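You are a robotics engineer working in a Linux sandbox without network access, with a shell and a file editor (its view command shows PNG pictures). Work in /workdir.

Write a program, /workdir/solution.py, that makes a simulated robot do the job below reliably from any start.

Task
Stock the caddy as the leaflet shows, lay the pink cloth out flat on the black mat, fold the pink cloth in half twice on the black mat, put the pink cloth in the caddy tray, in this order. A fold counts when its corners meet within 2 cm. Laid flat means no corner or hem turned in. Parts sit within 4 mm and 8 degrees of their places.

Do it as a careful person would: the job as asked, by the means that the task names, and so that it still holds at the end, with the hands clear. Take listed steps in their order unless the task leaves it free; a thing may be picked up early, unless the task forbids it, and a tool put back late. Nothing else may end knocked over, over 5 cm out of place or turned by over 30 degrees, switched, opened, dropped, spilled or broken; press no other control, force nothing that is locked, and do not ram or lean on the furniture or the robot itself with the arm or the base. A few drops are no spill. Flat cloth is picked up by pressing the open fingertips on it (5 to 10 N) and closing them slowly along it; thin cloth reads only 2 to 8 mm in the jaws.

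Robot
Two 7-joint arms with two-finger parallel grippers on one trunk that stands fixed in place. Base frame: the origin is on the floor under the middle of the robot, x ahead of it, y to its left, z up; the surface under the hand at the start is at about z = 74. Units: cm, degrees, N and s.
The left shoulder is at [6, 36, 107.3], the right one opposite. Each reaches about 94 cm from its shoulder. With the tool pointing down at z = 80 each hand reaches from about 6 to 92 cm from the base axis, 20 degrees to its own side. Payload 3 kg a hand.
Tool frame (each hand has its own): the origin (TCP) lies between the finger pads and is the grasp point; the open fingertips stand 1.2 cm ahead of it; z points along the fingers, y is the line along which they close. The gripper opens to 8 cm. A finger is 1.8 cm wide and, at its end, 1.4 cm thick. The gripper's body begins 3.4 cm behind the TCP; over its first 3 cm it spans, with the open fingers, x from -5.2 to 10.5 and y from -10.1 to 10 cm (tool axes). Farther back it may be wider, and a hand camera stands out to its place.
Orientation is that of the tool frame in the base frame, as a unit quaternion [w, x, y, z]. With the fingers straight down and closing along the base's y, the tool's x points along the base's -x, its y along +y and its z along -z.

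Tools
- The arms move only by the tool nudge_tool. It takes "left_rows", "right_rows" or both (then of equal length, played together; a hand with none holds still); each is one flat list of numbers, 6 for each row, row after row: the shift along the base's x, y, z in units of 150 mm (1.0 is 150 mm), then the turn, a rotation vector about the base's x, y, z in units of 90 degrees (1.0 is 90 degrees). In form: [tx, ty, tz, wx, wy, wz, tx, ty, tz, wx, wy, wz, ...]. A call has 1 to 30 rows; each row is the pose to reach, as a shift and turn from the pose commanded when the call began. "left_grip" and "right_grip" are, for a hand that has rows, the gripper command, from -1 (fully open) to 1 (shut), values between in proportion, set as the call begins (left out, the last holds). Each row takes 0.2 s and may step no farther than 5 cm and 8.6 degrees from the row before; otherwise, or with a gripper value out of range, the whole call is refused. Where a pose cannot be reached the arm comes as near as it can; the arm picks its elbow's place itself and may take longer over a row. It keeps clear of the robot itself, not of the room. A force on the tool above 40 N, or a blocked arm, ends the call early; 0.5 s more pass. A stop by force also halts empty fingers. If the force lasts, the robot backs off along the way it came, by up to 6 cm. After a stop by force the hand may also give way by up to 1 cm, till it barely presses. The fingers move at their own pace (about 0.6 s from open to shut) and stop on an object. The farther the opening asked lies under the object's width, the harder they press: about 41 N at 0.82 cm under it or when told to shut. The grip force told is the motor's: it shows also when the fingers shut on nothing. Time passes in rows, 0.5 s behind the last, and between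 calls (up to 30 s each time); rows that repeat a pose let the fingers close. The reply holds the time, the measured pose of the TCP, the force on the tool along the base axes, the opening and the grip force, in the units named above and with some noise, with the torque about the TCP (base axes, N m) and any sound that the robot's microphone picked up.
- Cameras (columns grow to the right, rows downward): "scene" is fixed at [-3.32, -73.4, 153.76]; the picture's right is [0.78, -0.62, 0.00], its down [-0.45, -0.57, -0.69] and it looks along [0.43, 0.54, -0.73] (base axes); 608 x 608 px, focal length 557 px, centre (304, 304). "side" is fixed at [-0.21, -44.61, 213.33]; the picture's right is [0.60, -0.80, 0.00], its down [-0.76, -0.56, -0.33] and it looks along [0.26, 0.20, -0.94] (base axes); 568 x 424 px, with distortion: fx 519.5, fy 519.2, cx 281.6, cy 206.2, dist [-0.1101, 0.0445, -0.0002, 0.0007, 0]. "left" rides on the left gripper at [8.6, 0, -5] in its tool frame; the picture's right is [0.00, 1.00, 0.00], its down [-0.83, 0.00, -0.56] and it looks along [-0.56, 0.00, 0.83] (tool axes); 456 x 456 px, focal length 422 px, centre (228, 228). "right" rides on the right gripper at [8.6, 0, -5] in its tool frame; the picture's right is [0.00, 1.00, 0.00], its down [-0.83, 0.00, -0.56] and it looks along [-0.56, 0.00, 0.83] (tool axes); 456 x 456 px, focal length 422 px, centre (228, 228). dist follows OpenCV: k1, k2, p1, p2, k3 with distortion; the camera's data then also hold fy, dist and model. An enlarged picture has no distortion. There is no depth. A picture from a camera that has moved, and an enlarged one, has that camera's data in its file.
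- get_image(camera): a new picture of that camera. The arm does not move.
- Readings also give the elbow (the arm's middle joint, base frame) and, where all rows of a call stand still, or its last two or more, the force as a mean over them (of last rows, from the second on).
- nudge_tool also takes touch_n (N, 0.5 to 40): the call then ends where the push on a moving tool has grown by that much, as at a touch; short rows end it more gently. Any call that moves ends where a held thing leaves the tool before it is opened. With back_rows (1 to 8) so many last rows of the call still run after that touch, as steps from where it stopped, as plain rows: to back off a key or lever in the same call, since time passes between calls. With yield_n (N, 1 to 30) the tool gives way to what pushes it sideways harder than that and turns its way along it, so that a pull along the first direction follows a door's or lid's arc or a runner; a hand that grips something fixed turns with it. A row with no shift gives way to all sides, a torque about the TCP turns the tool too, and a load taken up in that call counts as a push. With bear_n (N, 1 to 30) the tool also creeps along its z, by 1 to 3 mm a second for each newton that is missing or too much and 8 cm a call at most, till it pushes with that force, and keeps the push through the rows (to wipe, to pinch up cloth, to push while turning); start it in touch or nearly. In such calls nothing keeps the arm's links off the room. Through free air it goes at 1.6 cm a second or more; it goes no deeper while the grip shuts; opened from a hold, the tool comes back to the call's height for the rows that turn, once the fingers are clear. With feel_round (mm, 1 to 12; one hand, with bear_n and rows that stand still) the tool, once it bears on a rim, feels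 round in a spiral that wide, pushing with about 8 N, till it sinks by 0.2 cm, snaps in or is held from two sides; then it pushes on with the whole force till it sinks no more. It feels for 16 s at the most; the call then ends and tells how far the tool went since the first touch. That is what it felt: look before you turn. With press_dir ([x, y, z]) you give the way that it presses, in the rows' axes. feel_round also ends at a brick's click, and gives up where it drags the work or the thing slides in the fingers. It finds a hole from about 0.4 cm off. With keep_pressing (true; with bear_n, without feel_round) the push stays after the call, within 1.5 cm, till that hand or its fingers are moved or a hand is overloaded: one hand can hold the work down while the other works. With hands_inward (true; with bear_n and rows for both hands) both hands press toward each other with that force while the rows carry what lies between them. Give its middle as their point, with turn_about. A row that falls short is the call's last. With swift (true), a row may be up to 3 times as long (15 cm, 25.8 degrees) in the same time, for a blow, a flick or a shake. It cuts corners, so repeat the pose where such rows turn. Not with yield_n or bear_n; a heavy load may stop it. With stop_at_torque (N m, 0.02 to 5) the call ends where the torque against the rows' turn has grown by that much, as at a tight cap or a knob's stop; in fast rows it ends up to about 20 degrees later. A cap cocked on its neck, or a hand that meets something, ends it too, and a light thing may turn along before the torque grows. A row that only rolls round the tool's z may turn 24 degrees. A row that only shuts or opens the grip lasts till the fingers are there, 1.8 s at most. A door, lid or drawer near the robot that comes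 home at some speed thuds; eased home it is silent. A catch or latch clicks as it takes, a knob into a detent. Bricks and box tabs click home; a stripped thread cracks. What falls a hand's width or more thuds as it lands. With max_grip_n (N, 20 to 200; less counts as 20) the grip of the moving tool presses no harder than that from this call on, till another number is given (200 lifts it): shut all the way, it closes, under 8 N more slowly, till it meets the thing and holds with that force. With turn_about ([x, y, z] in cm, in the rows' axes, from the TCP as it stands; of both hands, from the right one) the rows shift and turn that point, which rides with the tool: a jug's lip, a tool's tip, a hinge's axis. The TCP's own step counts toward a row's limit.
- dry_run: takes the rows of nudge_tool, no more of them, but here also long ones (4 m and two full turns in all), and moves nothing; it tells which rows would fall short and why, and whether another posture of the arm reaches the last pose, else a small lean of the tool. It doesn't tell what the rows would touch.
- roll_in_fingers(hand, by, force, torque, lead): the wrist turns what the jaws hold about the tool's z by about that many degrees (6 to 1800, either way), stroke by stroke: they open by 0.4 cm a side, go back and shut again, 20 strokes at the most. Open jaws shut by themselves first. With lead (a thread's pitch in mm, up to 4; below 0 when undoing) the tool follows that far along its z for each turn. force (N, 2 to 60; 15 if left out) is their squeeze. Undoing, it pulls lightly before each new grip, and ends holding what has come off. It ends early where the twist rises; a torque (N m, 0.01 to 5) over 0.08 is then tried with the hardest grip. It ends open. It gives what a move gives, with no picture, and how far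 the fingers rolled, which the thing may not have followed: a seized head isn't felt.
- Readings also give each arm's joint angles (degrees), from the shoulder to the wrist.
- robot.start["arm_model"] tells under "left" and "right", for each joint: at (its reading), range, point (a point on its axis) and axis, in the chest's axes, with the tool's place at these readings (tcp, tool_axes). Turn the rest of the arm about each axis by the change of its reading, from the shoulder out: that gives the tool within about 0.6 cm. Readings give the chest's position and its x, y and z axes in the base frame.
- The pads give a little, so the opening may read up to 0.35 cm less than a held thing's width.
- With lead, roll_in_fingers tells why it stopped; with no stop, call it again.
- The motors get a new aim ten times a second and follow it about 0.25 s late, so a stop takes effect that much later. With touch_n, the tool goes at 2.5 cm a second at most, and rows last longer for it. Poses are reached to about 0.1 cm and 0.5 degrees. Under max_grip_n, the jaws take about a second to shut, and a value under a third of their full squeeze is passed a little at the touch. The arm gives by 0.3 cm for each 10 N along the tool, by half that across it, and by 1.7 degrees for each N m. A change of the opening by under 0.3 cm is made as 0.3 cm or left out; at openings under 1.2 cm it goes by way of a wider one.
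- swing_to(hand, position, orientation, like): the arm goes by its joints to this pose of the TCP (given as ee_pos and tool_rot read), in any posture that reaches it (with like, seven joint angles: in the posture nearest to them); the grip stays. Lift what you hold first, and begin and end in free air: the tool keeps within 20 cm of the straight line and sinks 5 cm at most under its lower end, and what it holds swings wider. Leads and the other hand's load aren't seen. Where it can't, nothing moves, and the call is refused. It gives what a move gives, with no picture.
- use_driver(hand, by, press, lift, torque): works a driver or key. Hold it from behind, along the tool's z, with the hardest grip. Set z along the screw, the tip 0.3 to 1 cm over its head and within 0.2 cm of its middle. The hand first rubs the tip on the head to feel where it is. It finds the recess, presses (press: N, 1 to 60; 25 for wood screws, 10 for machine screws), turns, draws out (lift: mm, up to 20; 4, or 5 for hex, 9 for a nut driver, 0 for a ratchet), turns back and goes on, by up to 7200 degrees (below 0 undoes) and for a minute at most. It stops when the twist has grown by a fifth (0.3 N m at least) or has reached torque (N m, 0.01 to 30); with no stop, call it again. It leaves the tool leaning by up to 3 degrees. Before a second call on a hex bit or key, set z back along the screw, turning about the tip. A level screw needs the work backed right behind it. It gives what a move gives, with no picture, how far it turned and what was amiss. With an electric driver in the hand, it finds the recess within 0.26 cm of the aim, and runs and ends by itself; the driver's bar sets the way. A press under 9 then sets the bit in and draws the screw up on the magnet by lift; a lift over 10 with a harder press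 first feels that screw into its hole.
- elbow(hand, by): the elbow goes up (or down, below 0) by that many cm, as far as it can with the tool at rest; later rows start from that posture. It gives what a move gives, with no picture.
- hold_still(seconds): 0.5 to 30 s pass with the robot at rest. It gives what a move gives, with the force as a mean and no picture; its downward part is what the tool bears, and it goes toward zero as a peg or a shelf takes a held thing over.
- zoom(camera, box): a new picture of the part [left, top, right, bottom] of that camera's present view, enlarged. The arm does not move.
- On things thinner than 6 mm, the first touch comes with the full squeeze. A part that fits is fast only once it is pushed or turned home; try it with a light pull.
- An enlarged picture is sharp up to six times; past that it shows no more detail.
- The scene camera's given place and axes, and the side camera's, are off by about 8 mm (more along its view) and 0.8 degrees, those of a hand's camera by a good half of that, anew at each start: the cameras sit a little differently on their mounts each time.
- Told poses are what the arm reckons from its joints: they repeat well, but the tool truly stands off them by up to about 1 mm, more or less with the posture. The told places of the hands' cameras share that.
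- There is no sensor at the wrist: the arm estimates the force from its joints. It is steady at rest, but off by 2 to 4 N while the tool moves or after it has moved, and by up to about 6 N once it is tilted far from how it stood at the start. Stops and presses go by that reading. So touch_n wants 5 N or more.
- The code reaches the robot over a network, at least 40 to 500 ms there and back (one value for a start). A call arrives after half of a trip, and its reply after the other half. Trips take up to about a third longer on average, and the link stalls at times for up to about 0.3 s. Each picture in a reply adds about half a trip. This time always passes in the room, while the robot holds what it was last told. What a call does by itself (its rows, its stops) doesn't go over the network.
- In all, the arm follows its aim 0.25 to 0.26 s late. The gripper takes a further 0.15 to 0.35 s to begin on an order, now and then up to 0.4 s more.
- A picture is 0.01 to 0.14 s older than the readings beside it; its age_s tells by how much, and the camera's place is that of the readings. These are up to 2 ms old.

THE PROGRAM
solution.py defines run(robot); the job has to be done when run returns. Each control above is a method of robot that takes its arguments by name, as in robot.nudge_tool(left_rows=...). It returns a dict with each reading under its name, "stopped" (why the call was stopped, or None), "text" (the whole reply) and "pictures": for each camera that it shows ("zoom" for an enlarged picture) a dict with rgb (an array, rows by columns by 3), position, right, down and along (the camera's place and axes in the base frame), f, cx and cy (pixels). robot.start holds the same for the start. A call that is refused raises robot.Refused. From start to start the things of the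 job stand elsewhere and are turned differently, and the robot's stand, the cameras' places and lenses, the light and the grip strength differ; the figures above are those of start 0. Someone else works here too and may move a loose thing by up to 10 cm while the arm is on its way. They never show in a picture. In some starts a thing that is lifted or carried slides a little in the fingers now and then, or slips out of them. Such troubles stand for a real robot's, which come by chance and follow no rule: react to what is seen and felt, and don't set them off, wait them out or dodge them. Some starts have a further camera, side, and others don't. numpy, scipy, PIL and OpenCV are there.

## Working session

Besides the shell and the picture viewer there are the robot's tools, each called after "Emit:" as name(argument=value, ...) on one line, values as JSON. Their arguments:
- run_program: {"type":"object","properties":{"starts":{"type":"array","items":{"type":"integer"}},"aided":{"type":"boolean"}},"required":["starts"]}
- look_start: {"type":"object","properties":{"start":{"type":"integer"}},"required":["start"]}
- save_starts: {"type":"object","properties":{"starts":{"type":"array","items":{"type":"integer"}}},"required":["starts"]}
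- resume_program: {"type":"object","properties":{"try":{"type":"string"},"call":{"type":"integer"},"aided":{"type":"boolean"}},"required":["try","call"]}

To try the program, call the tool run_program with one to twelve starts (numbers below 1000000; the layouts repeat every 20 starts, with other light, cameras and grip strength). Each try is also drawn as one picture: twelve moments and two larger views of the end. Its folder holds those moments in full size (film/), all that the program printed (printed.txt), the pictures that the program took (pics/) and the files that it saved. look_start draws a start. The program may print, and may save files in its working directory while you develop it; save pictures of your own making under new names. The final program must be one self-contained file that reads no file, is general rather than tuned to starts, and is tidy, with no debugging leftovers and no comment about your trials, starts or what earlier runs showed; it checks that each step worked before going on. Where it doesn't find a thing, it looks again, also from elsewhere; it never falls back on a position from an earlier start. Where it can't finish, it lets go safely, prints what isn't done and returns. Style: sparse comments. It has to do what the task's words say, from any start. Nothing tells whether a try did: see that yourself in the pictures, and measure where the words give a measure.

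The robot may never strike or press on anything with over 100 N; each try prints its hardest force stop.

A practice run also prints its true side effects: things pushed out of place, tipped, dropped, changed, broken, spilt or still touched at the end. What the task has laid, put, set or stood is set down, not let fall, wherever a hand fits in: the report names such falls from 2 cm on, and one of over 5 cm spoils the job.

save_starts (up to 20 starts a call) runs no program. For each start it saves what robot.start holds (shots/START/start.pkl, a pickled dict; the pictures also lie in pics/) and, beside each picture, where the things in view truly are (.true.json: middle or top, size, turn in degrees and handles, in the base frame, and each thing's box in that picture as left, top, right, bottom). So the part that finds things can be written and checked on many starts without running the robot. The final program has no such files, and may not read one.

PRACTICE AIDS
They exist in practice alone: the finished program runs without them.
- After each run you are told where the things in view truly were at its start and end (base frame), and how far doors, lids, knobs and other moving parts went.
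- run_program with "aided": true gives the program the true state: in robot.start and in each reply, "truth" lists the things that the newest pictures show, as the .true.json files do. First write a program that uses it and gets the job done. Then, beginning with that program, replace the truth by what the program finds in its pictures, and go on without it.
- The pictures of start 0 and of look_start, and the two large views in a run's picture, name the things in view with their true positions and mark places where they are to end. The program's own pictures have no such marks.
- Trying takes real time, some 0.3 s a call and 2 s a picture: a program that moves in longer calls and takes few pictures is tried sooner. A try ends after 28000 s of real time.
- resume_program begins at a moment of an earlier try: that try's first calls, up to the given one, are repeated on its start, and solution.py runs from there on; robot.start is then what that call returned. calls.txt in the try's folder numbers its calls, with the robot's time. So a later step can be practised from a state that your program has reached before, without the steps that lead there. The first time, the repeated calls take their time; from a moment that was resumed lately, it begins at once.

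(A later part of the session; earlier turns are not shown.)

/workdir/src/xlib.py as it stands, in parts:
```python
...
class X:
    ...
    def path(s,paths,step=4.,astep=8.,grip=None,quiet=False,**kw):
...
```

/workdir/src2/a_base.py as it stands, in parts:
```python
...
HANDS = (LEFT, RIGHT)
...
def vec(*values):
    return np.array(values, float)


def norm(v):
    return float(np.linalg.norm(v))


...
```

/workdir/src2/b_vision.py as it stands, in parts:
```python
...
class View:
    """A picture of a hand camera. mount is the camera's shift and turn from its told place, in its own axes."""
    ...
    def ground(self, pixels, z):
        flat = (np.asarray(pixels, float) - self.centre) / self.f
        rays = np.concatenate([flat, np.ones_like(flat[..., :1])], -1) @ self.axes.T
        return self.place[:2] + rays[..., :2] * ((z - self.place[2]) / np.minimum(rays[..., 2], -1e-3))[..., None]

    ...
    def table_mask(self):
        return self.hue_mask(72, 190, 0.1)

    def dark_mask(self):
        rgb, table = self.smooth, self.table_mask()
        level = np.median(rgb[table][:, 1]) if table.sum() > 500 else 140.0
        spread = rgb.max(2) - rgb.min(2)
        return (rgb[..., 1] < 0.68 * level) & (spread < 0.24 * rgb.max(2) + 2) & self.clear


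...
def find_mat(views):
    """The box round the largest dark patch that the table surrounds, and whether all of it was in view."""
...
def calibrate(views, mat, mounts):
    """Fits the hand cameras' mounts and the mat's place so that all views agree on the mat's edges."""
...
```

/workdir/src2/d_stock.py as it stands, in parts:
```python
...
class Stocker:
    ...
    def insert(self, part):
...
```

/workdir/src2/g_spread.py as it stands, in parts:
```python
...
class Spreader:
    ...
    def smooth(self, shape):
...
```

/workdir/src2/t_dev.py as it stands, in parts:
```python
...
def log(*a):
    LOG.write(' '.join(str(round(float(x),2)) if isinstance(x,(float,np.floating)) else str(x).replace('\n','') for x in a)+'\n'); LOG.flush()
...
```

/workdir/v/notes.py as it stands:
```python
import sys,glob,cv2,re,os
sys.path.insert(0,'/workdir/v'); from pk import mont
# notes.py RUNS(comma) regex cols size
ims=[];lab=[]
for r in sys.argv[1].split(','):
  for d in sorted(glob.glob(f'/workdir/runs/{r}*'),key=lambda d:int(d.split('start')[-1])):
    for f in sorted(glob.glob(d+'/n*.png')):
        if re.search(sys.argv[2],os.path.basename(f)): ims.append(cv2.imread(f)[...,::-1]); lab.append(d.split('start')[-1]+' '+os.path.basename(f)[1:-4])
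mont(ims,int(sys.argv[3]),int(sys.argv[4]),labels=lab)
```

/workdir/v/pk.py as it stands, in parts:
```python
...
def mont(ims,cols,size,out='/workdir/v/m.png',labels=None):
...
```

```bash
cd /workdir; cat > v/slack.py <<'E'
import sys,glob,re,numpy as np
np.set_printoptions(precision=1,suppress=True,linewidth=200,sign=' ')
for r in sys.argv[1].split(','):
 for d in sorted(glob.glob(f'/workdir/runs/{r}*'),key=lambda d:int(d.split('start')[-1])):
    L=[]; var=''
    for l in open(d+'/log.txt'):
        if l.startswith('VAR'): var=l.strip()[6:]
        m=re.match(r'\[(\d+)\] \d+ (\w+) (.*?) ?\| \((\[\[.*?\]\]), ([\d.]+)',l)
        if m: L.append((m[2],np.array(eval(m[4])),m[1],m[3]))
    for k,(t,q,n,a) in enumerate(L):
        if t!='fold1': continue
        flat=L[k-1][1]; c=flat[:,:2].mean(0)
        idx=lambda sx,sy: int(np.argmax((flat[:,:2]-c)@[sx,sy]))
        order=[idx(-1,-1),idx(-1,1),idx(1,1),idx(1,-1)]
        o=[]; q0=q[order]
        for t,q,n,a in L[k:]:
            if t not in('fold1','beak','inside','shut','fold2'): break
            q=q[order]
            if t=='fold2': o.append(f'fold2 {q[1,0]-q[0,0]:5.1f} {q[2,0]-q[3,0]:5.1f} in {q[0,0]-q[3,0]:4.1f} = {np.linalg.norm(q[:,None]-q,axis=2).max():.1f}'); break
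            o.append(f'{t} {q[0,0]-q[1,0]:5.1f} {q[2,0]-q[3,0]:5.1f}'+(f' [{q[0,0]-q0[0,0]:.1f} {q0[3,0]-q[3,0]:.1f}] w{a}' if t=='shut' else ''))
        print(d.split('/')[-1][:3],d.split('start')[-1].ljust(4),' | '.join(o),var)
E
python3 v/slack.py 097,102; rm -f v/m.png; python3 v/notes.py 102 'inside' 5 380; ls runs/102_start124/pics runs/102_start128/pics
```

```text
097 100  fold1  -0.7   0.5 | beak  -0.8   0.4 | inside  -0.9   0.2 | shut  -0.6   0.2 [3.1 3.1] w0.46 0.37 | fold2  -0.9  -0.3 in -0.2 = 1.6 {}
097 101  fold1  -0.6   0.2 | beak  -0.5  -0.2 | inside  -0.6  -0.2 | shut  -0.6  -0.2 [1.5 2.0] w0.35 0.38 {}
097 101  fold1  -1.0   0.0 | beak  -1.0   0.1 | inside  -1.1  -0.4 | shut  -0.8  -0.6 [3.3 3.0] w0.42 0.38 {}
097 101  fold1  -0.6   0.7 | beak  -0.7   0.9 | inside  -0.8   0.7 | shut  -0.6   0.7 [3.2 3.2] w0.45 0.38 {}
097 101  fold1  -0.5   0.1 | beak  -0.7   0.1 | inside  -0.7   0.1 | shut  -0.6   0.1 [3.5 3.1] w0.42 0.38 {}
097 101  fold1  -0.7   0.1 | beak  -0.6  -0.4 | inside  -0.4  -0.4 | shut  -0.7  -0.4 [2.0 2.0] w0.24 0.28 {}
097 102  fold1  -0.5   0.4 | beak  -0.4   0.2 | inside  -0.6  -0.2 | shut  -0.5  -0.2 [3.3 2.4] w0.41 0.38 {}
097 102  fold1  -0.2   0.0 | beak  -0.3   0.2 | inside  -0.2   0.1 | shut  -0.3  -0.7 [2.4 2.1] w0.49 0.38 {}
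097 102  fold1  -0.5  -0.1 | beak  -0.7  -0.3 | inside  -0.7  -0.3 | shut  -0.4  -0.4 [3.2 2.9] w0.47 0.38 {}
097 102  fold1  -0.5   0.3 | beak  -0.5   0.0 | inside  -0.6   0.0 | shut  -0.5  -0.1 [3.0 2.2] w0.43 0.31 {}
097 102  fold1   0.1  -0.1 | beak   0.0  -0.2 | inside  -0.1  -0.4 | shut  -0.1  -0.5 [2.0 2.3] w0.45 0.38 {}
097 103  fold1  -0.7   0.1 | beak  -0.7  -0.2 | inside  -0.7  -0.3 | shut  -0.4  -0.4 [3.2 2.8] w0.51 0.4 | fold2  -1.3  -0.6 in -0.1 = 1.6 {}
097 103  fold1  -0.6   1.8 | beak  -0.6   1.6 | inside  -0.7   1.3 | shut  -0.7   1.0 [3.0 2.4] w0.43 0.34 | fold2  -1.0   0.0 in  0.4 = 2.0 {}
097 105  fold1  -0.6   0.4 | beak  -1.0   0.3 | inside  -1.0   0.3 | shut  -1.2   0.3 [1.8 2.9] w0.32 0.42 {}
097 105  fold1  -0.9   0.3 | beak  -1.0   0.1 | inside  -1.0   0.1 | shut  -1.1   0.1 [3.1 2.9] w0.48 0.38 | fold2  -1.6  -0.3 in -0.4 = 2.1 {}
097 106  fold1  -0.2   0.2 | beak  -0.3   0.0 | inside  -0.3  -0.1 | shut  -0.9  -0.2 [3.0 3.2] w0.43 0.36 | fold2  -2.3  -0.6 in -0.1 = 2.8 {}
097 107  fold1  -1.1   0.5 | beak  -1.2   0.6 | inside  -1.2   0.5 | shut  -1.0  -0.1 [2.9 2.9] w0.41 0.31 | fold2  -1.4  -0.4 in -0.1 = 3.6 {}
097 111  fold1  -0.1  -0.1 | beak  -0.6  -0.5 | inside  -0.6  -0.4 | shut  -0.6  -0.4 [1.7 2.3] w0.23 0.39 {}
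097 111  fold1  -1.0   0.2 | beak  -1.1   0.2 | inside  -1.1   0.1 | shut  -0.8  -0.1 [3.3 2.7] w0.48 0.3 {}
097 111  fold1  -1.3   0.5 | beak  -1.4   0.5 | inside  -1.3   0.5 | shut  -1.1   0.2 [3.3 2.7] w0.46 0.38 | fold2  -2.2  -0.1 in -0.2 = 3.0 {}
097 112  fold1  -0.5   0.2 | beak  -0.5  -0.1 | inside  -0.6  -0.1 | shut  -0.4  -0.1 [3.3 2.9] w0.49 0.43 | fold2  -1.2  -0.2 in -0.3 = 1.6 {}
097 113  fold1  -0.4   0.6 | beak  -0.4   0.2 | inside  -0.4   0.1 | shut  -0.3   0.1 [2.8 2.7] w0.49 0.54 | fold2  -0.9  -0.1 in  0.2 = 1.3 {}
097 114  fold1  -0.7   0.3 | beak  -0.8   0.2 | inside  -0.8   0.2 | shut  -0.8   0.2 [2.4 2.2] w0.4 0.32 {}
097 114  fold1  -0.9   0.3 | beak  -0.9   0.0 | inside  -0.6  -0.1 | shut  -0.8  -0.1 [2.0 1.6] w0.36 0.34 {}
097 114  fold1   0.2  -0.6 | beak   0.0  -0.8 | inside   0.0  -0.6 | shut   0.0  -0.8 [2.8 3.1] w0.41 0.34 {}
097 114  fold1   0.1  -0.4 | beak  -0.2  -0.5 | inside  -0.2  -0.5 | shut  -0.1  -0.4 [3.1 3.3] w0.41 0.34 {}
097 114  fold1   0.0  -1.6 | beak  -0.1  -1.8 | inside  -0.1  -1.7 | shut   0.1  -1.7 [2.7 2.1] w0.22 0.31 {}
097 118  fold1  -0.1  -0.1 | beak  -0.2  -0.1 | inside  -0.2  -0.1 | shut  -0.1  -0.1 [3.2 3.1] w0.44 0.35 | fold2  -0.8  -0.4 in  0.1 = 1.8 {}
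102 120  fold1  -0.5   0.5 | beak  -0.6   0.3 | inside  -0.7   0.3 | shut  -0.3   0.2 [3.5 2.7] w0.42 0.37 | fold2  -1.6   1.2 in  0.7 = 2.6 {'g': 0.3}
102 121  fold1  -0.3  -0.1 | beak  -0.5  -0.3 | inside  -0.8  -0.5 | shut  -1.0  -0.6 [2.3 1.9] w0.37 0.4 | fold2  -1.4  -1.3 in -0.1 = 2.0 {'g': 0.3}
102 122  fold1  -0.6   0.4 | beak  -0.6   0.1 | inside  -0.7   0.0 | shut  -0.8  -0.1 [2.2 2.1] w0.35 0.34 | fold2  -1.4  -0.8 in -0.3 = 1.9 {'g': 0.0}
102 123  fold1  -0.6   0.4 | beak  -0.5   0.3 | inside  -0.6   0.2 | shut  -0.6   0.2 [2.1 1.6] w0.37 0.36 | fold2  -1.4  -0.3 in  0.0 = 1.5 {'g': 0.3}
102 125  fold1  -0.5   0.1 | beak  -0.5   0.0 | inside  -0.5   0.1 | shut  -0.6  -0.1 [2.9 2.2] w0.4 0.32 | fold2  -1.1  -0.4 in  0.0 = 1.3 {'g': 0.3}
102 126  fold1   0.0   0.0 | beak   0.0   0.0 | inside  -0.1  -0.1 | shut  -0.1   0.0 [3.0 3.2] w0.51 0.39 | fold2  -0.4   0.0 in -0.2 = 1.2 {'g': 0.0}
102 129  fold1   0.0   0.0 | beak  -0.1  -0.2 | inside  -0.1  -0.2 | shut  -0.1  -0.2 [3.0 3.2] w0.49 0.4 | fold2  -0.7   0.0 in -0.1 = 2.3 {'g': 0.0}
102 130  fold1  -0.2   0.2 | beak  -0.4   0.0 | inside  -0.5  -0.1 | shut  -1.0  -0.4 [2.6 1.8] w0.41 0.35 | fold2  -1.6  -0.4 in  0.2 = 1.6 {'g': 0.3}
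102 131  fold1  -0.2   0.3 | beak  -0.3   0.0 | inside  -0.3   0.0 | shut  -0.3   0.0 [1.8 1.9] w0.0 0.36 {'g': 0.3}
102 132  fold1  -0.1   0.3 | beak  -0.2   0.1 | inside  -0.3   0.1 | shut  -0.4   0.1 [3.0 2.1] w0.43 0.35 | fold2  -0.9  -0.2 in -0.6 = 1.7 {'g': 0.0}
runs/102_start124/pics:
000_left.json
000_left.png
000_right.json
000_right.png
000_scene.json
000_scene.png
000_side.json
000_side.png
002_left.json
002_left.png
003_right.json
003_right.png
006_left.json
006_left.png
007_right.json
007_right.png
009_left.json
009_left.png
010_right.json
010_right.png
013_left.json
013_left.png
014_right.json
014_right.png
016_left.json
016_left.png
017_right.json
017_right.png
020_left.json
020_left.png
021_right.json
021_right.png
023_left.json
023_left.png
024_right.json
024_right.png
028_right.json
028_right.png
030_right.json
030_right.png
032_right.json
032_right.png
035_right.json
035_right.png

runs/102_start128/pics:
000_left.json
000_left.png
000_right.json
000_right.png
000_scene.json
000_scene.png
000_side.json
000_side.png
002_left.json
002_left.png
003_right.json
003_right.png
006_left.json
006_left.png
007_right.json
007_right.png
009_left.json
009_left.png
010_right.json
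010_right.png
013_left.json
013_left.png
014_right.json
014_right.png
016_left.json
016_left.png
017_right.json
017_right.png
020_left.json
020_left.png
021_right.json
021_right.png
023_left.json
023_left.png
024_right.json
024_right.png
028_right.json
028_right.png
030_right.json
030_right.png
033_right.json
033_right.png
035_right.json
035_right.png
```

View /workdir/v/m.png

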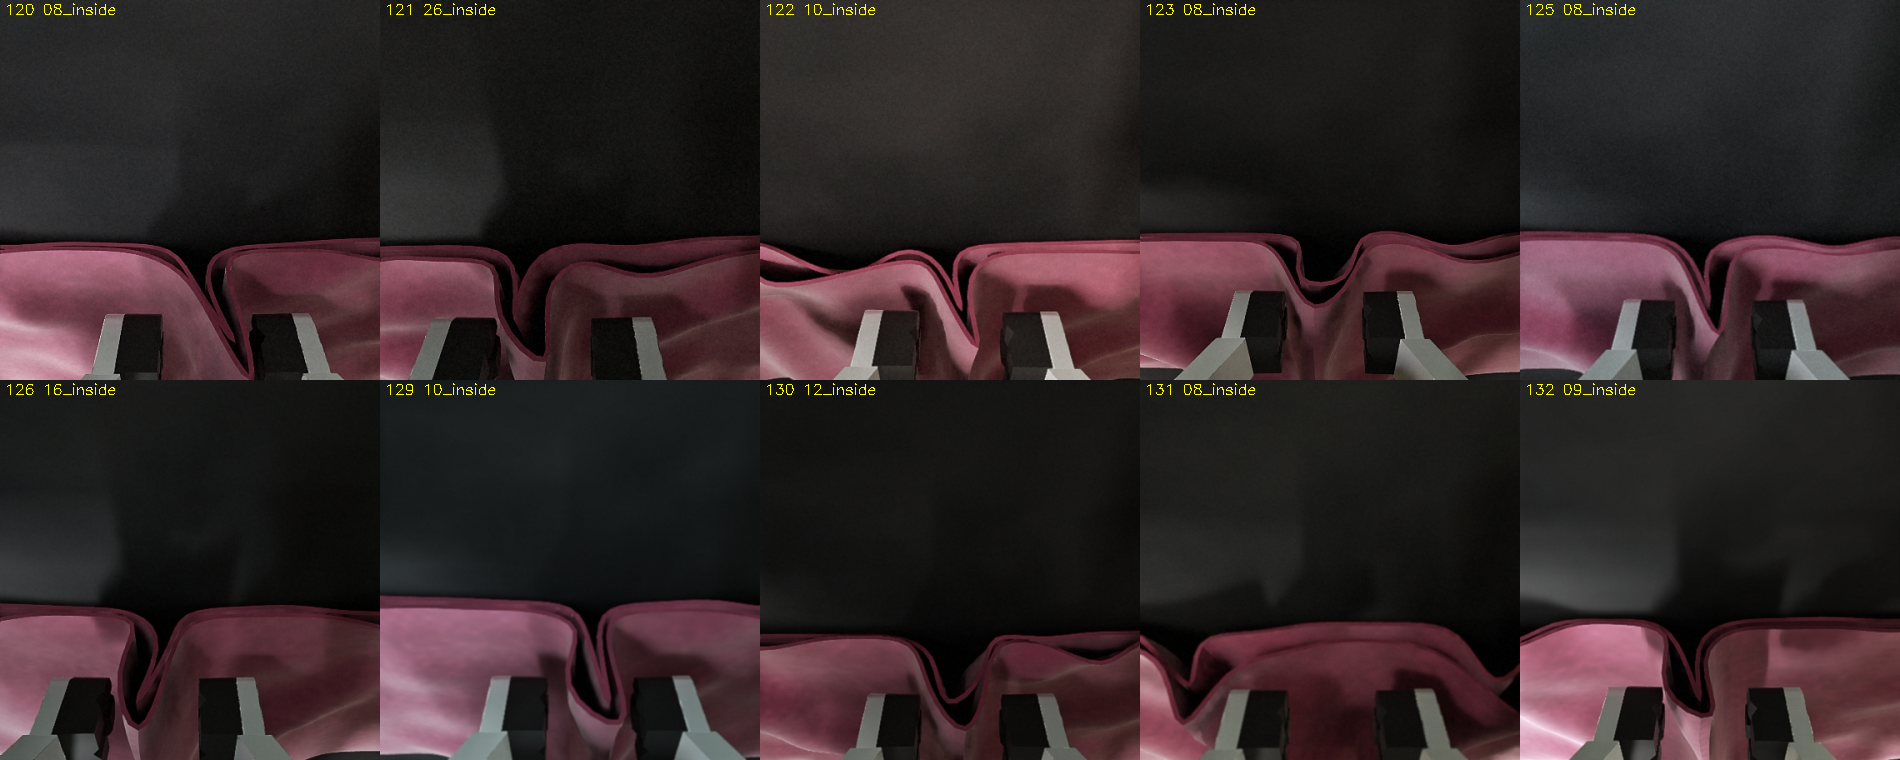

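```bash
cd /workdir; cat v/skew.py; python3 v/skew.py 102; rm -f v/m.png; python3 - <<'E'
import sys,cv2; sys.path.insert(0,'/workdir/v'); from pk import mont
f=[f'runs/102_start124/pics/0{k}_right.png' for k in (28,30,32,35)]+[f'runs/102_start128/pics/0{k}_right.png' for k in (28,30,33,35)]
mont([cv2.imread(x)[...,::-1] for x in f],4,456,labels=[x[9:17]+x[-13:] for x in f])
E
```

```text
import glob,re,sys,numpy as np
np.set_printoptions(precision=1,suppress=True,linewidth=200,sign=' ')
rows=[]
for run in sys.argv[1].split(','):
  for d in sorted(glob.glob(f'/workdir/runs/{run}*'),key=lambda d:int(d.split('start')[-1])):
    L=[];var=''
    for l in open(d+'/log.txt'):
        m=re.match(r'\[(\d+)\] \d+ (\w+) (.*?) ?\| \((\[\[.*?\]\]), ([\d.]+)',l)
        if m: L.append((m[2],np.array(eval(m[4])),m[1],m[3]))
        elif 'pinch' in l[:10]: L.append(('pinch',eval(l[9:]),0,0))
        elif l.startswith('VAR'): var=l.split()[1]
    for k,(t,q,c,a) in enumerate(L):
        if t=='fold1':
            flat=L[k-2][1]; cc=flat[:,:2].mean(0); g=L[k-1][1]
            o=[int(np.argmax((flat[:,:2]-cc)@s)) for s in ([-1,-1],[-1,1],[1,1],[1,-1])]
            fr=np.array([float(x) for x in re.findall(r'-?\d+\.\d*',a.split('[[')[1].split(']]')[0])]).reshape(4,2)
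            u=fr[1]-fr[0]; u/=np.linalg.norm(u); mid=fr[:2].mean(0)
            x=(q[o,:2]-mid)@u
            far='left' if g['left'][0][0]>g['right'][0][0] else 'right'; near={'left':'right','right':'left'}[far]
            f=flat[o,:2]; sk=np.degrees(np.arccos(np.dot((f[3]-f[0]+f[2]-f[1])/np.linalg.norm(f[3]-f[0]+f[2]-f[1]),(f[1]-f[0]+f[2]-f[3])/np.linalg.norm(f[1]-f[0]+f[2]-f[3]))))-90
            lo,up=(x[0]+x[3])/2,(x[1]+x[2])/2
            rows.append((far=='left',lo,up))
            print(d.split('/')[-1],var,far,'pitch',g[near][0][4],g[far][0][4],'yaw %.0f'%g[far][0][3],'flat skew %.1f'%sk,'lower %.2f upper %.2f s %.2f'%(lo,up,up-lo),'dy near %.1f far %.1f'%(g[near][0][1]-f[:2,1].mean(),g[far][0][1]-f[2:,1].mean()),o)
r=np.array(rows)
for k in (0,1): print('far left' if k else 'far right',r[r[:,0]==k,1:].mean(0).round(2).tolist(),r[r[:,0]==k,1:].std(0).round(2).tolist())
102_start120 1 right pitch 15.0 0.0 yaw 2 flat skew -1.2 lower -0.40 upper 0.10 s 0.50 dy near 0.1 far -0.0 [0, 1, 2, 3]
102_start121 1 right pitch 15.0 0.0 yaw 2 flat skew -0.5 lower -0.39 upper -0.29 s 0.10 dy near 0.2 far 0.2 [2, 3, 0, 1]
102_start122 0 left pitch 15.0 0.0 yaw 2 flat skew -1.5 lower -0.31 upper 0.20 s 0.51 dy near 0.1 far 0.0 [2, 3, 0, 1]
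102_start123 1 left pitch 15.0 8.0 yaw 2 flat skew -1.6 lower -0.21 upper 0.30 s 0.50 dy near 0.3 far 0.1 [0, 3, 2, 1]
102_start125 1 left pitch 15.0 0.0 yaw 2 flat skew -1.4 lower -0.25 upper 0.05 s 0.30 dy near 0.1 far 0.1 [0, 3, 2, 1]
102_start126 0 right pitch 15.0 0.0 yaw 1 flat skew -1.6 lower 0.10 upper 0.10 s 0.00 dy near 0.1 far -0.5 [0, 3, 2, 1]
102_start129 0 left pitch 15.0 0.0 yaw 2 flat skew -0.5 lower -0.15 upper -0.15 s 0.00 dy near -0.2 far -0.1 [0, 1, 2, 3]
102_start130 1 left pitch 15.0 0.0 yaw 2 flat skew -1.2 lower -0.35 upper -0.15 s 0.20 dy near -0.1 far -0.2 [0, 1, 2, 3]
102_start131 1 right pitch 15.0 0.0 yaw 2 flat skew -1.3 lower 0.05 upper 0.30 s 0.25 dy near -0.1 far 0.2 [0, 3, 2, 1]
102_start132 0 right pitch 15.0 0.0 yaw 1 flat skew -0.4 lower -0.25 upper -0.05 s 0.20 dy near -0.2 far -0.1 [0, 1, 2, 3]
far right [-0.18, 0.03] [0.21, 0.2]
far left [-0.25, 0.05] [0.07, 0.18]
```

View /workdir/v/m.png

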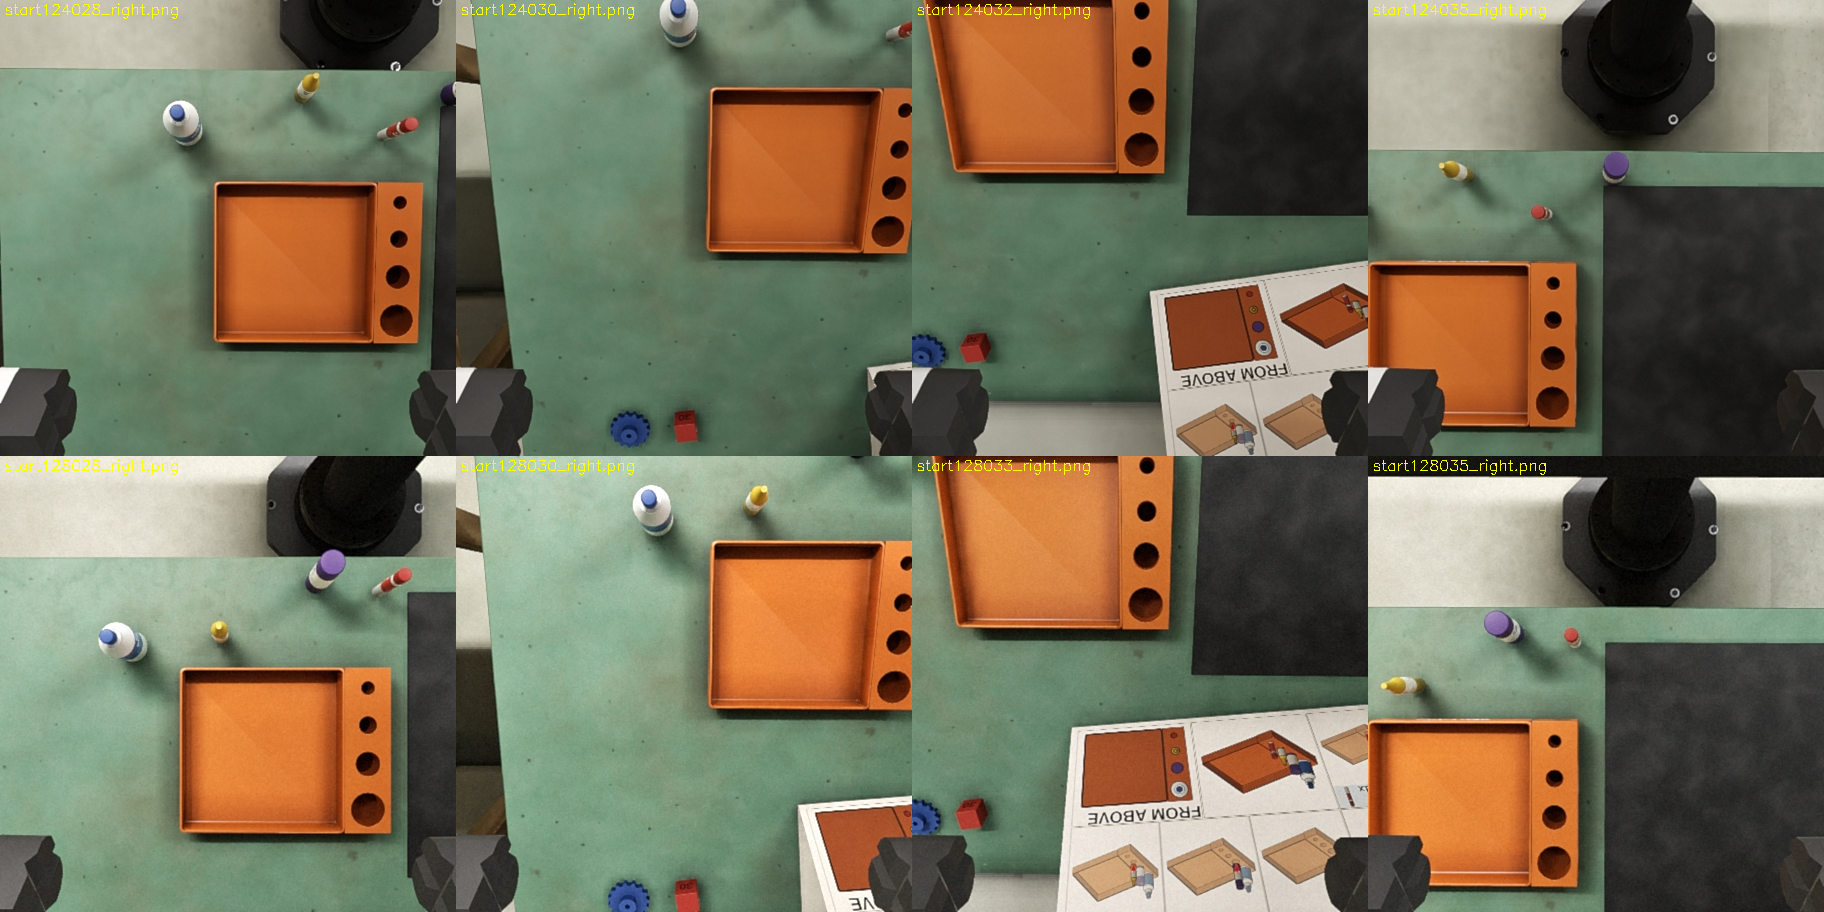

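```bash
cd /workdir; for s in 124 128; do cat runs/102_start$s/pics/028_right.json | cut -c1-400; echo; sed -n 24,34p runs/102_start$s/calls.txt | cut -c1-250; cat runs/102_start$s/log.txt | cut -c1-300; done; cat runs/102_start122/pics/028_right.json | cut -c1-400;  grep STATE runs/102_start122/log.txt | cut -c1-400
```

```text
{"position": [57.1, -37.38, 128.09], "right": [-0.0016, 1.0, 0.0055], "down": [0.9978, 0.0012, 0.066], "along": [0.066, 0.0056, -0.9978], "f": 421.5, "cx": 228.0, "cy": 228.0, "age_s": 0.054}

24 32.7 s get_image
25 33.8 s nudge_tool
26 33.8 s get_image
27 35.7 s nudge_tool
28 35.8 s get_image
29 37.3 s nudge_tool
30 37.3 s get_image
31 39.8 s nudge_tool
FAILED stopping: the caddy was not found @37
PRINT not done: stock the caddy; lay the cloth flat on the mat; fold the cloth twice; put the cloth in the tray @40
END 39.8
{"position": [52.07, -33.18, 128.06], "right": [0.0012, 1.0, -0.0001], "down": [1.0, -0.0012, -0.0005], "along": [-0.0005, -0.0001, -1.0], "f": 421.5, "cx": 228.0, "cy": 228.0, "age_s": 0.039}

24 31.1 s get_image
25 32.5 s nudge_tool
26 32.5 s get_image
27 34.5 s nudge_tool
28 34.6 s get_image
29 36.0 s nudge_tool
30 36.1 s get_image
31 39.3 s nudge_tool
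FAILED stopping: the caddy was not found @36
PRINT not done: stock the caddy; lay the cloth flat on the mat; fold the cloth twice; put the cloth in the tray @39
END 39.3
STATE {'mat': ([63.13244179445205, 7.053215701307815], 0.01948449189370363, [36.03165199983407, 36.07335127161966]), 'caddy': ([64.75431060791016, -26.938617706298828], 0.0, [20.000003814697266, 25.400001525878906]), 'mounts': {'left': [-0.23018990987483878, -0.3186701284721636, -0.30598813216424015, -0.334077010841961, -0.42728557674641016, -0.45968221351836963], 'right': [-0.06190571006392598, -cat: runs/102_start122/pics/028_right.json: No such file or directory
```

```bash
cd /workdir; cat > v/surv.py <<'E'
import sys,json,glob,cv2,numpy as np
sys.path.insert(0,'/workdir/v'); from pk import mont
exec(open('/workdir/src2/a_base.py').read()+open('/workdir/src2/b_vision.py').read())
np.set_printoptions(precision=1,suppress=True)
def load(f):
    d=json.load(open(f[:-3]+'json')); d['rgb']=cv2.imread(f)[...,::-1]; return d
ims=[]
for d in sys.argv[1:]:
    fs=[f for f in sorted(glob.glob(d+'/pics/*.png')) if 0<int(f.split('/')[-1][:3])<26]
    views=[(f.split('_')[-1][:-4],View(load(f),np.zeros(6))) for f in fs]
    mat,whole=find_mat([v for _,v in views[:2]]); print(d,len(views),mat.centre,mat.size,mat.yaw,whole)
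    m,mo,e=calibrate(views,mat,{h:np.zeros(6) for h in HANDS}); print('  ',m.centre,m.size,m.yaw,mo,e)
    for h,v in views[:2]:
        im=v.rgb.astype(np.uint8).copy(); im[v.dark_mask()]=(im[v.dark_mask()]*0.5+[0,0,120]).astype(np.uint8); ims.append(im)
if len(ims)<=8: mont(ims,4,456)
E
rm -f v/m.png; python3 v/surv.py runs/102_start124 runs/102_start128
```

```text
runs/102_start124 14 [62.8  5.2] [36.4 38.8] 0.0 True
   [63.2  4.1] [35.9 41.5] -0.1517479239081446 {'left': array([ 0.1, -0.3, -0.1, -0.2,  0.2,  0.4]), 'right': array([-0.5,  0.1,  0.2,  0.2,  0.1, -0.1])} 0.02514946324072298
runs/102_start128 14 [58.   5.2] [35.6 38.8] 0.0 True
   [58.1  5.7] [35.8 38.8] -0.11046958746520621 {'left': array([-0.1,  0.2, -0.1,  0.2,  0.5,  0.1]), 'right': array([-0.2, -0. ,  0.8,  0.2, -0.3, -0.1])} 0.011105878476765696
```

View /workdir/v/m.png

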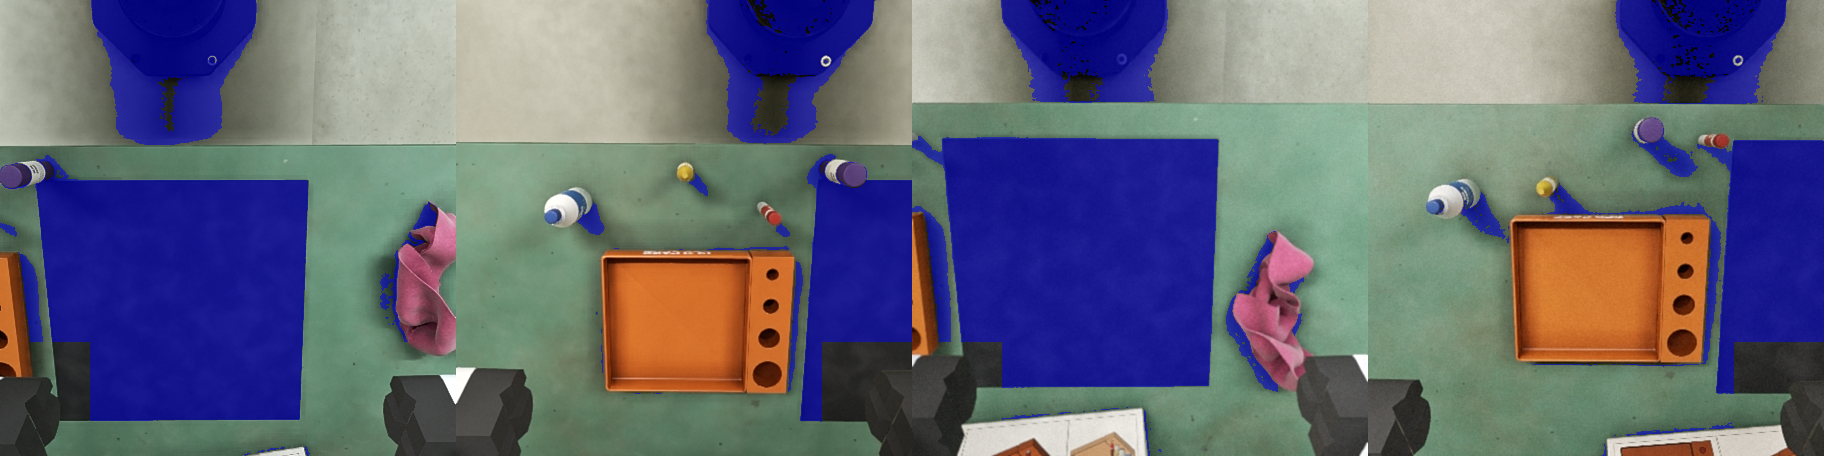

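```bash
cd /workdir; cat > v/matdata.py <<'E'
import sys,json,glob,cv2,numpy as np,re
exec(open('/workdir/src2/a_base.py').read()+open('/workdir/src2/b_vision.py').read())
np.set_printoptions(precision=2,suppress=True,linewidth=200)
MATS=[(48,-8),(58,-8),(63,7),(68,12),(63,7),(53,17),(58,-13),(48,2),(58,7),(53,7),(53,7),(53,-3),(53,-23),(53,-13),(63,-8),(58,-13),(58,2),(58,-8),(63,-3),(53,7)]
def load(f):
    d=json.load(open(f[:-3]+'json')); d['rgb']=cv2.imread(f)[...,::-1]; return d
def sets():
    seen=set()
    for d in sorted(glob.glob('/workdir/runs/*_start*'),reverse=True):
        s=int(d.split('start')[-1])
        fs=[f for f in sorted(glob.glob(d+'/pics/*.png')) if 0<int(f.split('/')[-1][:3])<26]
        if s in seen or s==7 or len(fs)<14 or not fs[0].endswith('002_left.png') or not fs[1].endswith('003_right.png'): continue
        seen.add(s); yield s,d,fs[:14]
if __name__=='__main__':
  for s,d,fs in sets():
    c=vec(*MATS[s%20])+[0.2,0]; o=[]
    for f in fs[:2]:
        v=View(load(f),np.zeros(6)); t=v.table_mask(); lv=np.median(v.smooth[t],0)
        g=v.ground(np.stack(np.indices(v.rgb.shape[:2])[::-1],-1),74.2)-c
        m=(np.abs(g).max(2)<16)&v.dark_mask(); sh=(g[...,1]<-19.3)&(g[...,1]>-22)&(np.abs(g[...,0])<10)&v.dark_mask()
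        ch=lambda p:(p[:,1]-p[:,0])/(p[:,1]+p[:,0]+1e-3)
        T=ch(lv[None])[0]
        o.append(f'T {lv[1]:.0f} {T:.2f} mat '+(f'{np.percentile(v.smooth[m][:,1]/lv[1],[50,99])} {np.percentile(ch(v.smooth[m]),[50,99])}' if m.sum()>300 else '-')+' sh '+(f'{sh.sum()} {np.percentile(v.smooth[sh][:,1]/lv[1],[5,50])} {np.percentile(ch(v.smooth[sh]),[5,50])}' if sh.sum()>30 else '-'))
    print(s,' || '.join(o))
E
python3 v/matdata.py
```

```text
132 T 153 0.13 mat [0.4  0.51] [0.   0.01] sh - || T 132 0.09 mat [0.39 0.5 ] [-0.04 -0.03] sh 215 [0.46 0.57] [0.03 0.05]
131 T 117 0.13 mat [0.33 0.43] [-0.    0.02] sh - || T 115 0.10 mat [0.29 0.4 ] [-0.03 -0.01] sh 603 [0.41 0.57] [0.03 0.05]
130 T 110 0.13 mat [0.29 0.42] [-0.01  0.01] sh 1101 [0.19 0.32] [0.04 0.09] || T 119 0.12 mat [0.29 0.36] [0.   0.02] sh 815 [0.33 0.44] [0.04 0.09]
129 T 117 0.17 mat [0.34 0.48] [0.06 0.08] sh 1594 [0.32 0.46] [0.06 0.13] || T 111 0.16 mat [0.31 0.39] [0.04 0.07] sh 838 [0.41 0.51] [0.04 0.11]
128 T 146 0.13 mat [0.35 0.44] [0.01 0.03] sh 1782 [0.26 0.42] [0.06 0.09] || T 136 0.11 mat [0.32 0.41] [-0.01  0.02] sh 210 [0.44 0.58] [0.01 0.07]
126 T 128 0.15 mat [0.34 0.42] [0.02 0.04] sh - || T 123 0.11 mat [0.38 0.48] [0.02 0.04] sh 1044 [0.39 0.48] [0.04 0.11]
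125 T 120 0.14 mat [0.4 0.6] [0.03 0.05] sh 1263 [0.35 0.5 ] [0.04 0.11] || T 106 0.13 mat [0.35 0.41] [-0.01  0.  ] sh -
124 T 127 0.13 mat [0.35 0.45] [0.02 0.04] sh 1102 [0.32 0.47] [0.07 0.1 ] || T 126 0.10 mat [0.35 0.44] [-0.01  0.01] sh 153 [0.5  0.55] [0.01 0.05]
123 T 119 0.12 mat [0.34 0.45] [-0.01  0.01] sh 485 [0.33 0.45] [0.06 0.08] || T 115 0.11 mat [0.36 0.42] [-0.    0.02] sh 438 [0.53 0.6 ] [0.03 0.08]
121 T 121 0.14 mat [0.35 0.46] [-0.    0.03] sh - || T 104 0.15 mat [0.36 0.46] [0.03 0.06] sh 1144 [0.38 0.48] [0.06 0.11]
120 T 130 0.13 mat [0.37 0.51] [-0.01  0.02] sh - || T 158 0.12 mat [0.38 0.49] [0.   0.02] sh 1460 [0.4  0.52] [0.04 0.08]
118 T 129 0.14 mat [0.34 0.45] [0.02 0.05] sh - || T 147 0.11 mat [0.36 0.45] [0.   0.02] sh 956 [0.46 0.54] [0.05 0.08]
113 T 142 0.11 mat [0.37 0.48] [-0.02 -0.01] sh - || T 143 0.11 mat [0.37 0.47] [-0.01  0.01] sh 1264 [0.39 0.5 ] [0.04 0.08]
112 T 107 0.13 mat [0.43 0.56] [-0.    0.01] sh - || T 114 0.13 mat [0.38 0.51] [-0.    0.01] sh 1195 [0.35 0.46] [0.06 0.09]
111 T 134 0.10 mat [0.27 0.37] [-0.03 -0.01] sh - || T 98 0.12 mat [0.45 0.64] [-0.01  0.01] sh -
107 T 127 0.16 mat [0.31 0.46] [0.04 0.07] sh - || T 54 0.20 mat [0.42 0.67] [0.07 0.11] sh -
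106 T 119 0.15 mat [0.37 0.47] [0.02 0.04] sh - || T 153 0.10 mat [0.36 0.47] [-0.02 -0.  ] sh 1206 [0.39 0.49] [0.04 0.07]
102 T 124 0.14 mat [0.39 0.55] [-0.01  0.01] sh 587 [0.06 0.14] [-0.02  0.07] || T 135 0.10 mat [0.28 0.36] [-0.01  0.02] sh 882 [0.25 0.42] [0.03 0.09]
101 T 154 0.13 mat [0.37 0.48] [0.   0.02] sh - || T 135 0.15 mat [0.36 0.46] [0.04 0.05] sh 1165 [0.38 0.5 ] [0.08 0.12]
100 T 111 0.10 mat [0.35 0.49] [-0.04 -0.03] sh - || T 109 0.15 mat [0.35 0.47] [0.02 0.04] sh 1480 [0.35 0.48] [0.09 0.11]
6 T 106 0.11 mat [0.32 0.4 ] [-0.03 -0.02] sh - || T 116 0.12 mat [0.35 0.44] [-0.01  0.02] sh 1133 [0.39 0.52] [0.04 0.08]
5 T 119 0.11 mat [0.45 0.66] [-0.02 -0.01] sh - || T 95 0.11 mat [0.47 0.59] [-0.02 -0.  ] sh -
3 T 142 0.10 mat [0.36 0.48] [-0.02 -0.01] sh 118 [0.45 0.58] [0.04 0.08] || T 136 0.10 mat [0.38 0.44] [-0.01  0.  ] sh 165 [0.58 0.63] [0.05 0.07]
2 T 156 0.12 mat [0.41 0.55] [-0.02 -0.01] sh - || T 143 0.11 mat [0.29 0.37] [0.02 0.04] sh 651 [0.33 0.5 ] [0.09 0.12]
18 T 121 0.14 mat [0.47 0.66] [-0.01  0.  ] sh - || T 156 0.12 mat [0.33 0.43] [0.01 0.03] sh 649 [0.15 0.37] [0.08 0.11]
16 T 109 0.15 mat [0.31 0.39] [0.01 0.04] sh - || T 152 0.13 mat [0.3  0.37] [0.   0.02] sh 103 [0.38 0.63] [0.05 0.1 ]
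14 T 133 0.13 mat [0.29 0.37] [0.03 0.04] sh - || T 82 0.17 mat [0.59 0.68] [0.07 0.09] sh -
13 T 100 0.14 mat [0.39 0.52] [-0.01  0.01] sh - || T 112 0.13 mat [0.33 0.46] [0.01 0.03] sh 1373 [0.32 0.46] [0.09 0.12]
12 T 114 0.12 mat [0.39 0.51] [-0.02 -0.  ] sh - || T 122 0.13 mat [0.39 0.5 ] [-0.01  0.01] sh 1244 [0.38 0.49] [0.05 0.08]
11 T 124 0.12 mat [0.34 0.48] [-0.02  0.01] sh - || T 141 0.11 mat [0.28 0.38] [-0.01  0.01] sh 993 [0.28 0.38] [0.04 0.07]
1 T 109 0.17 mat [0.35 0.46] [0.04 0.06] sh - || T 121 0.13 mat [0.35 0.45] [0.   0.02] sh 1199 [0.38 0.49] [0.04 0.09]
0 T 125 0.12 mat [0.37 0.51] [-0.01  0.01] sh - || T 111 0.13 mat [0.36 0.49] [-0.    0.02] sh 1416 [0.37 0.5 ] [0.07 0.09]
9 T 138 0.16 mat [0.33 0.46] [0.04 0.05] sh 927 [0.3  0.39] [0.02 0.12] || T 144 0.14 mat [0.33 0.42] [0.02 0.05] sh 1206 [0.48 0.57] [0.03 0.09]
4 T 132 0.12 mat [0.36 0.45] [-0.01  0.  ] sh 942 [0.37 0.51] [0.05 0.07] || T 134 0.11 mat [0.38 0.46] [-0.01  0.01] sh 388 [0.56 0.63] [0.05 0.07]
10 T 118 0.14 mat [0.31 0.42] [0.01 0.03] sh 2165 [0.22 0.39] [0.07 0.1 ] || T 99 0.13 mat [0.25 0.32] [0.01 0.05] sh 669 [0.33 0.43] [0.04 0.11]
8 T 110 0.12 mat [0.32 0.42] [-0.01  0.02] sh 888 [0.33 0.48] [0.04 0.07] || T 112 0.12 mat [0.32 0.39] [0.01 0.03] sh 681 [0.5  0.57] [0.06 0.09]
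```

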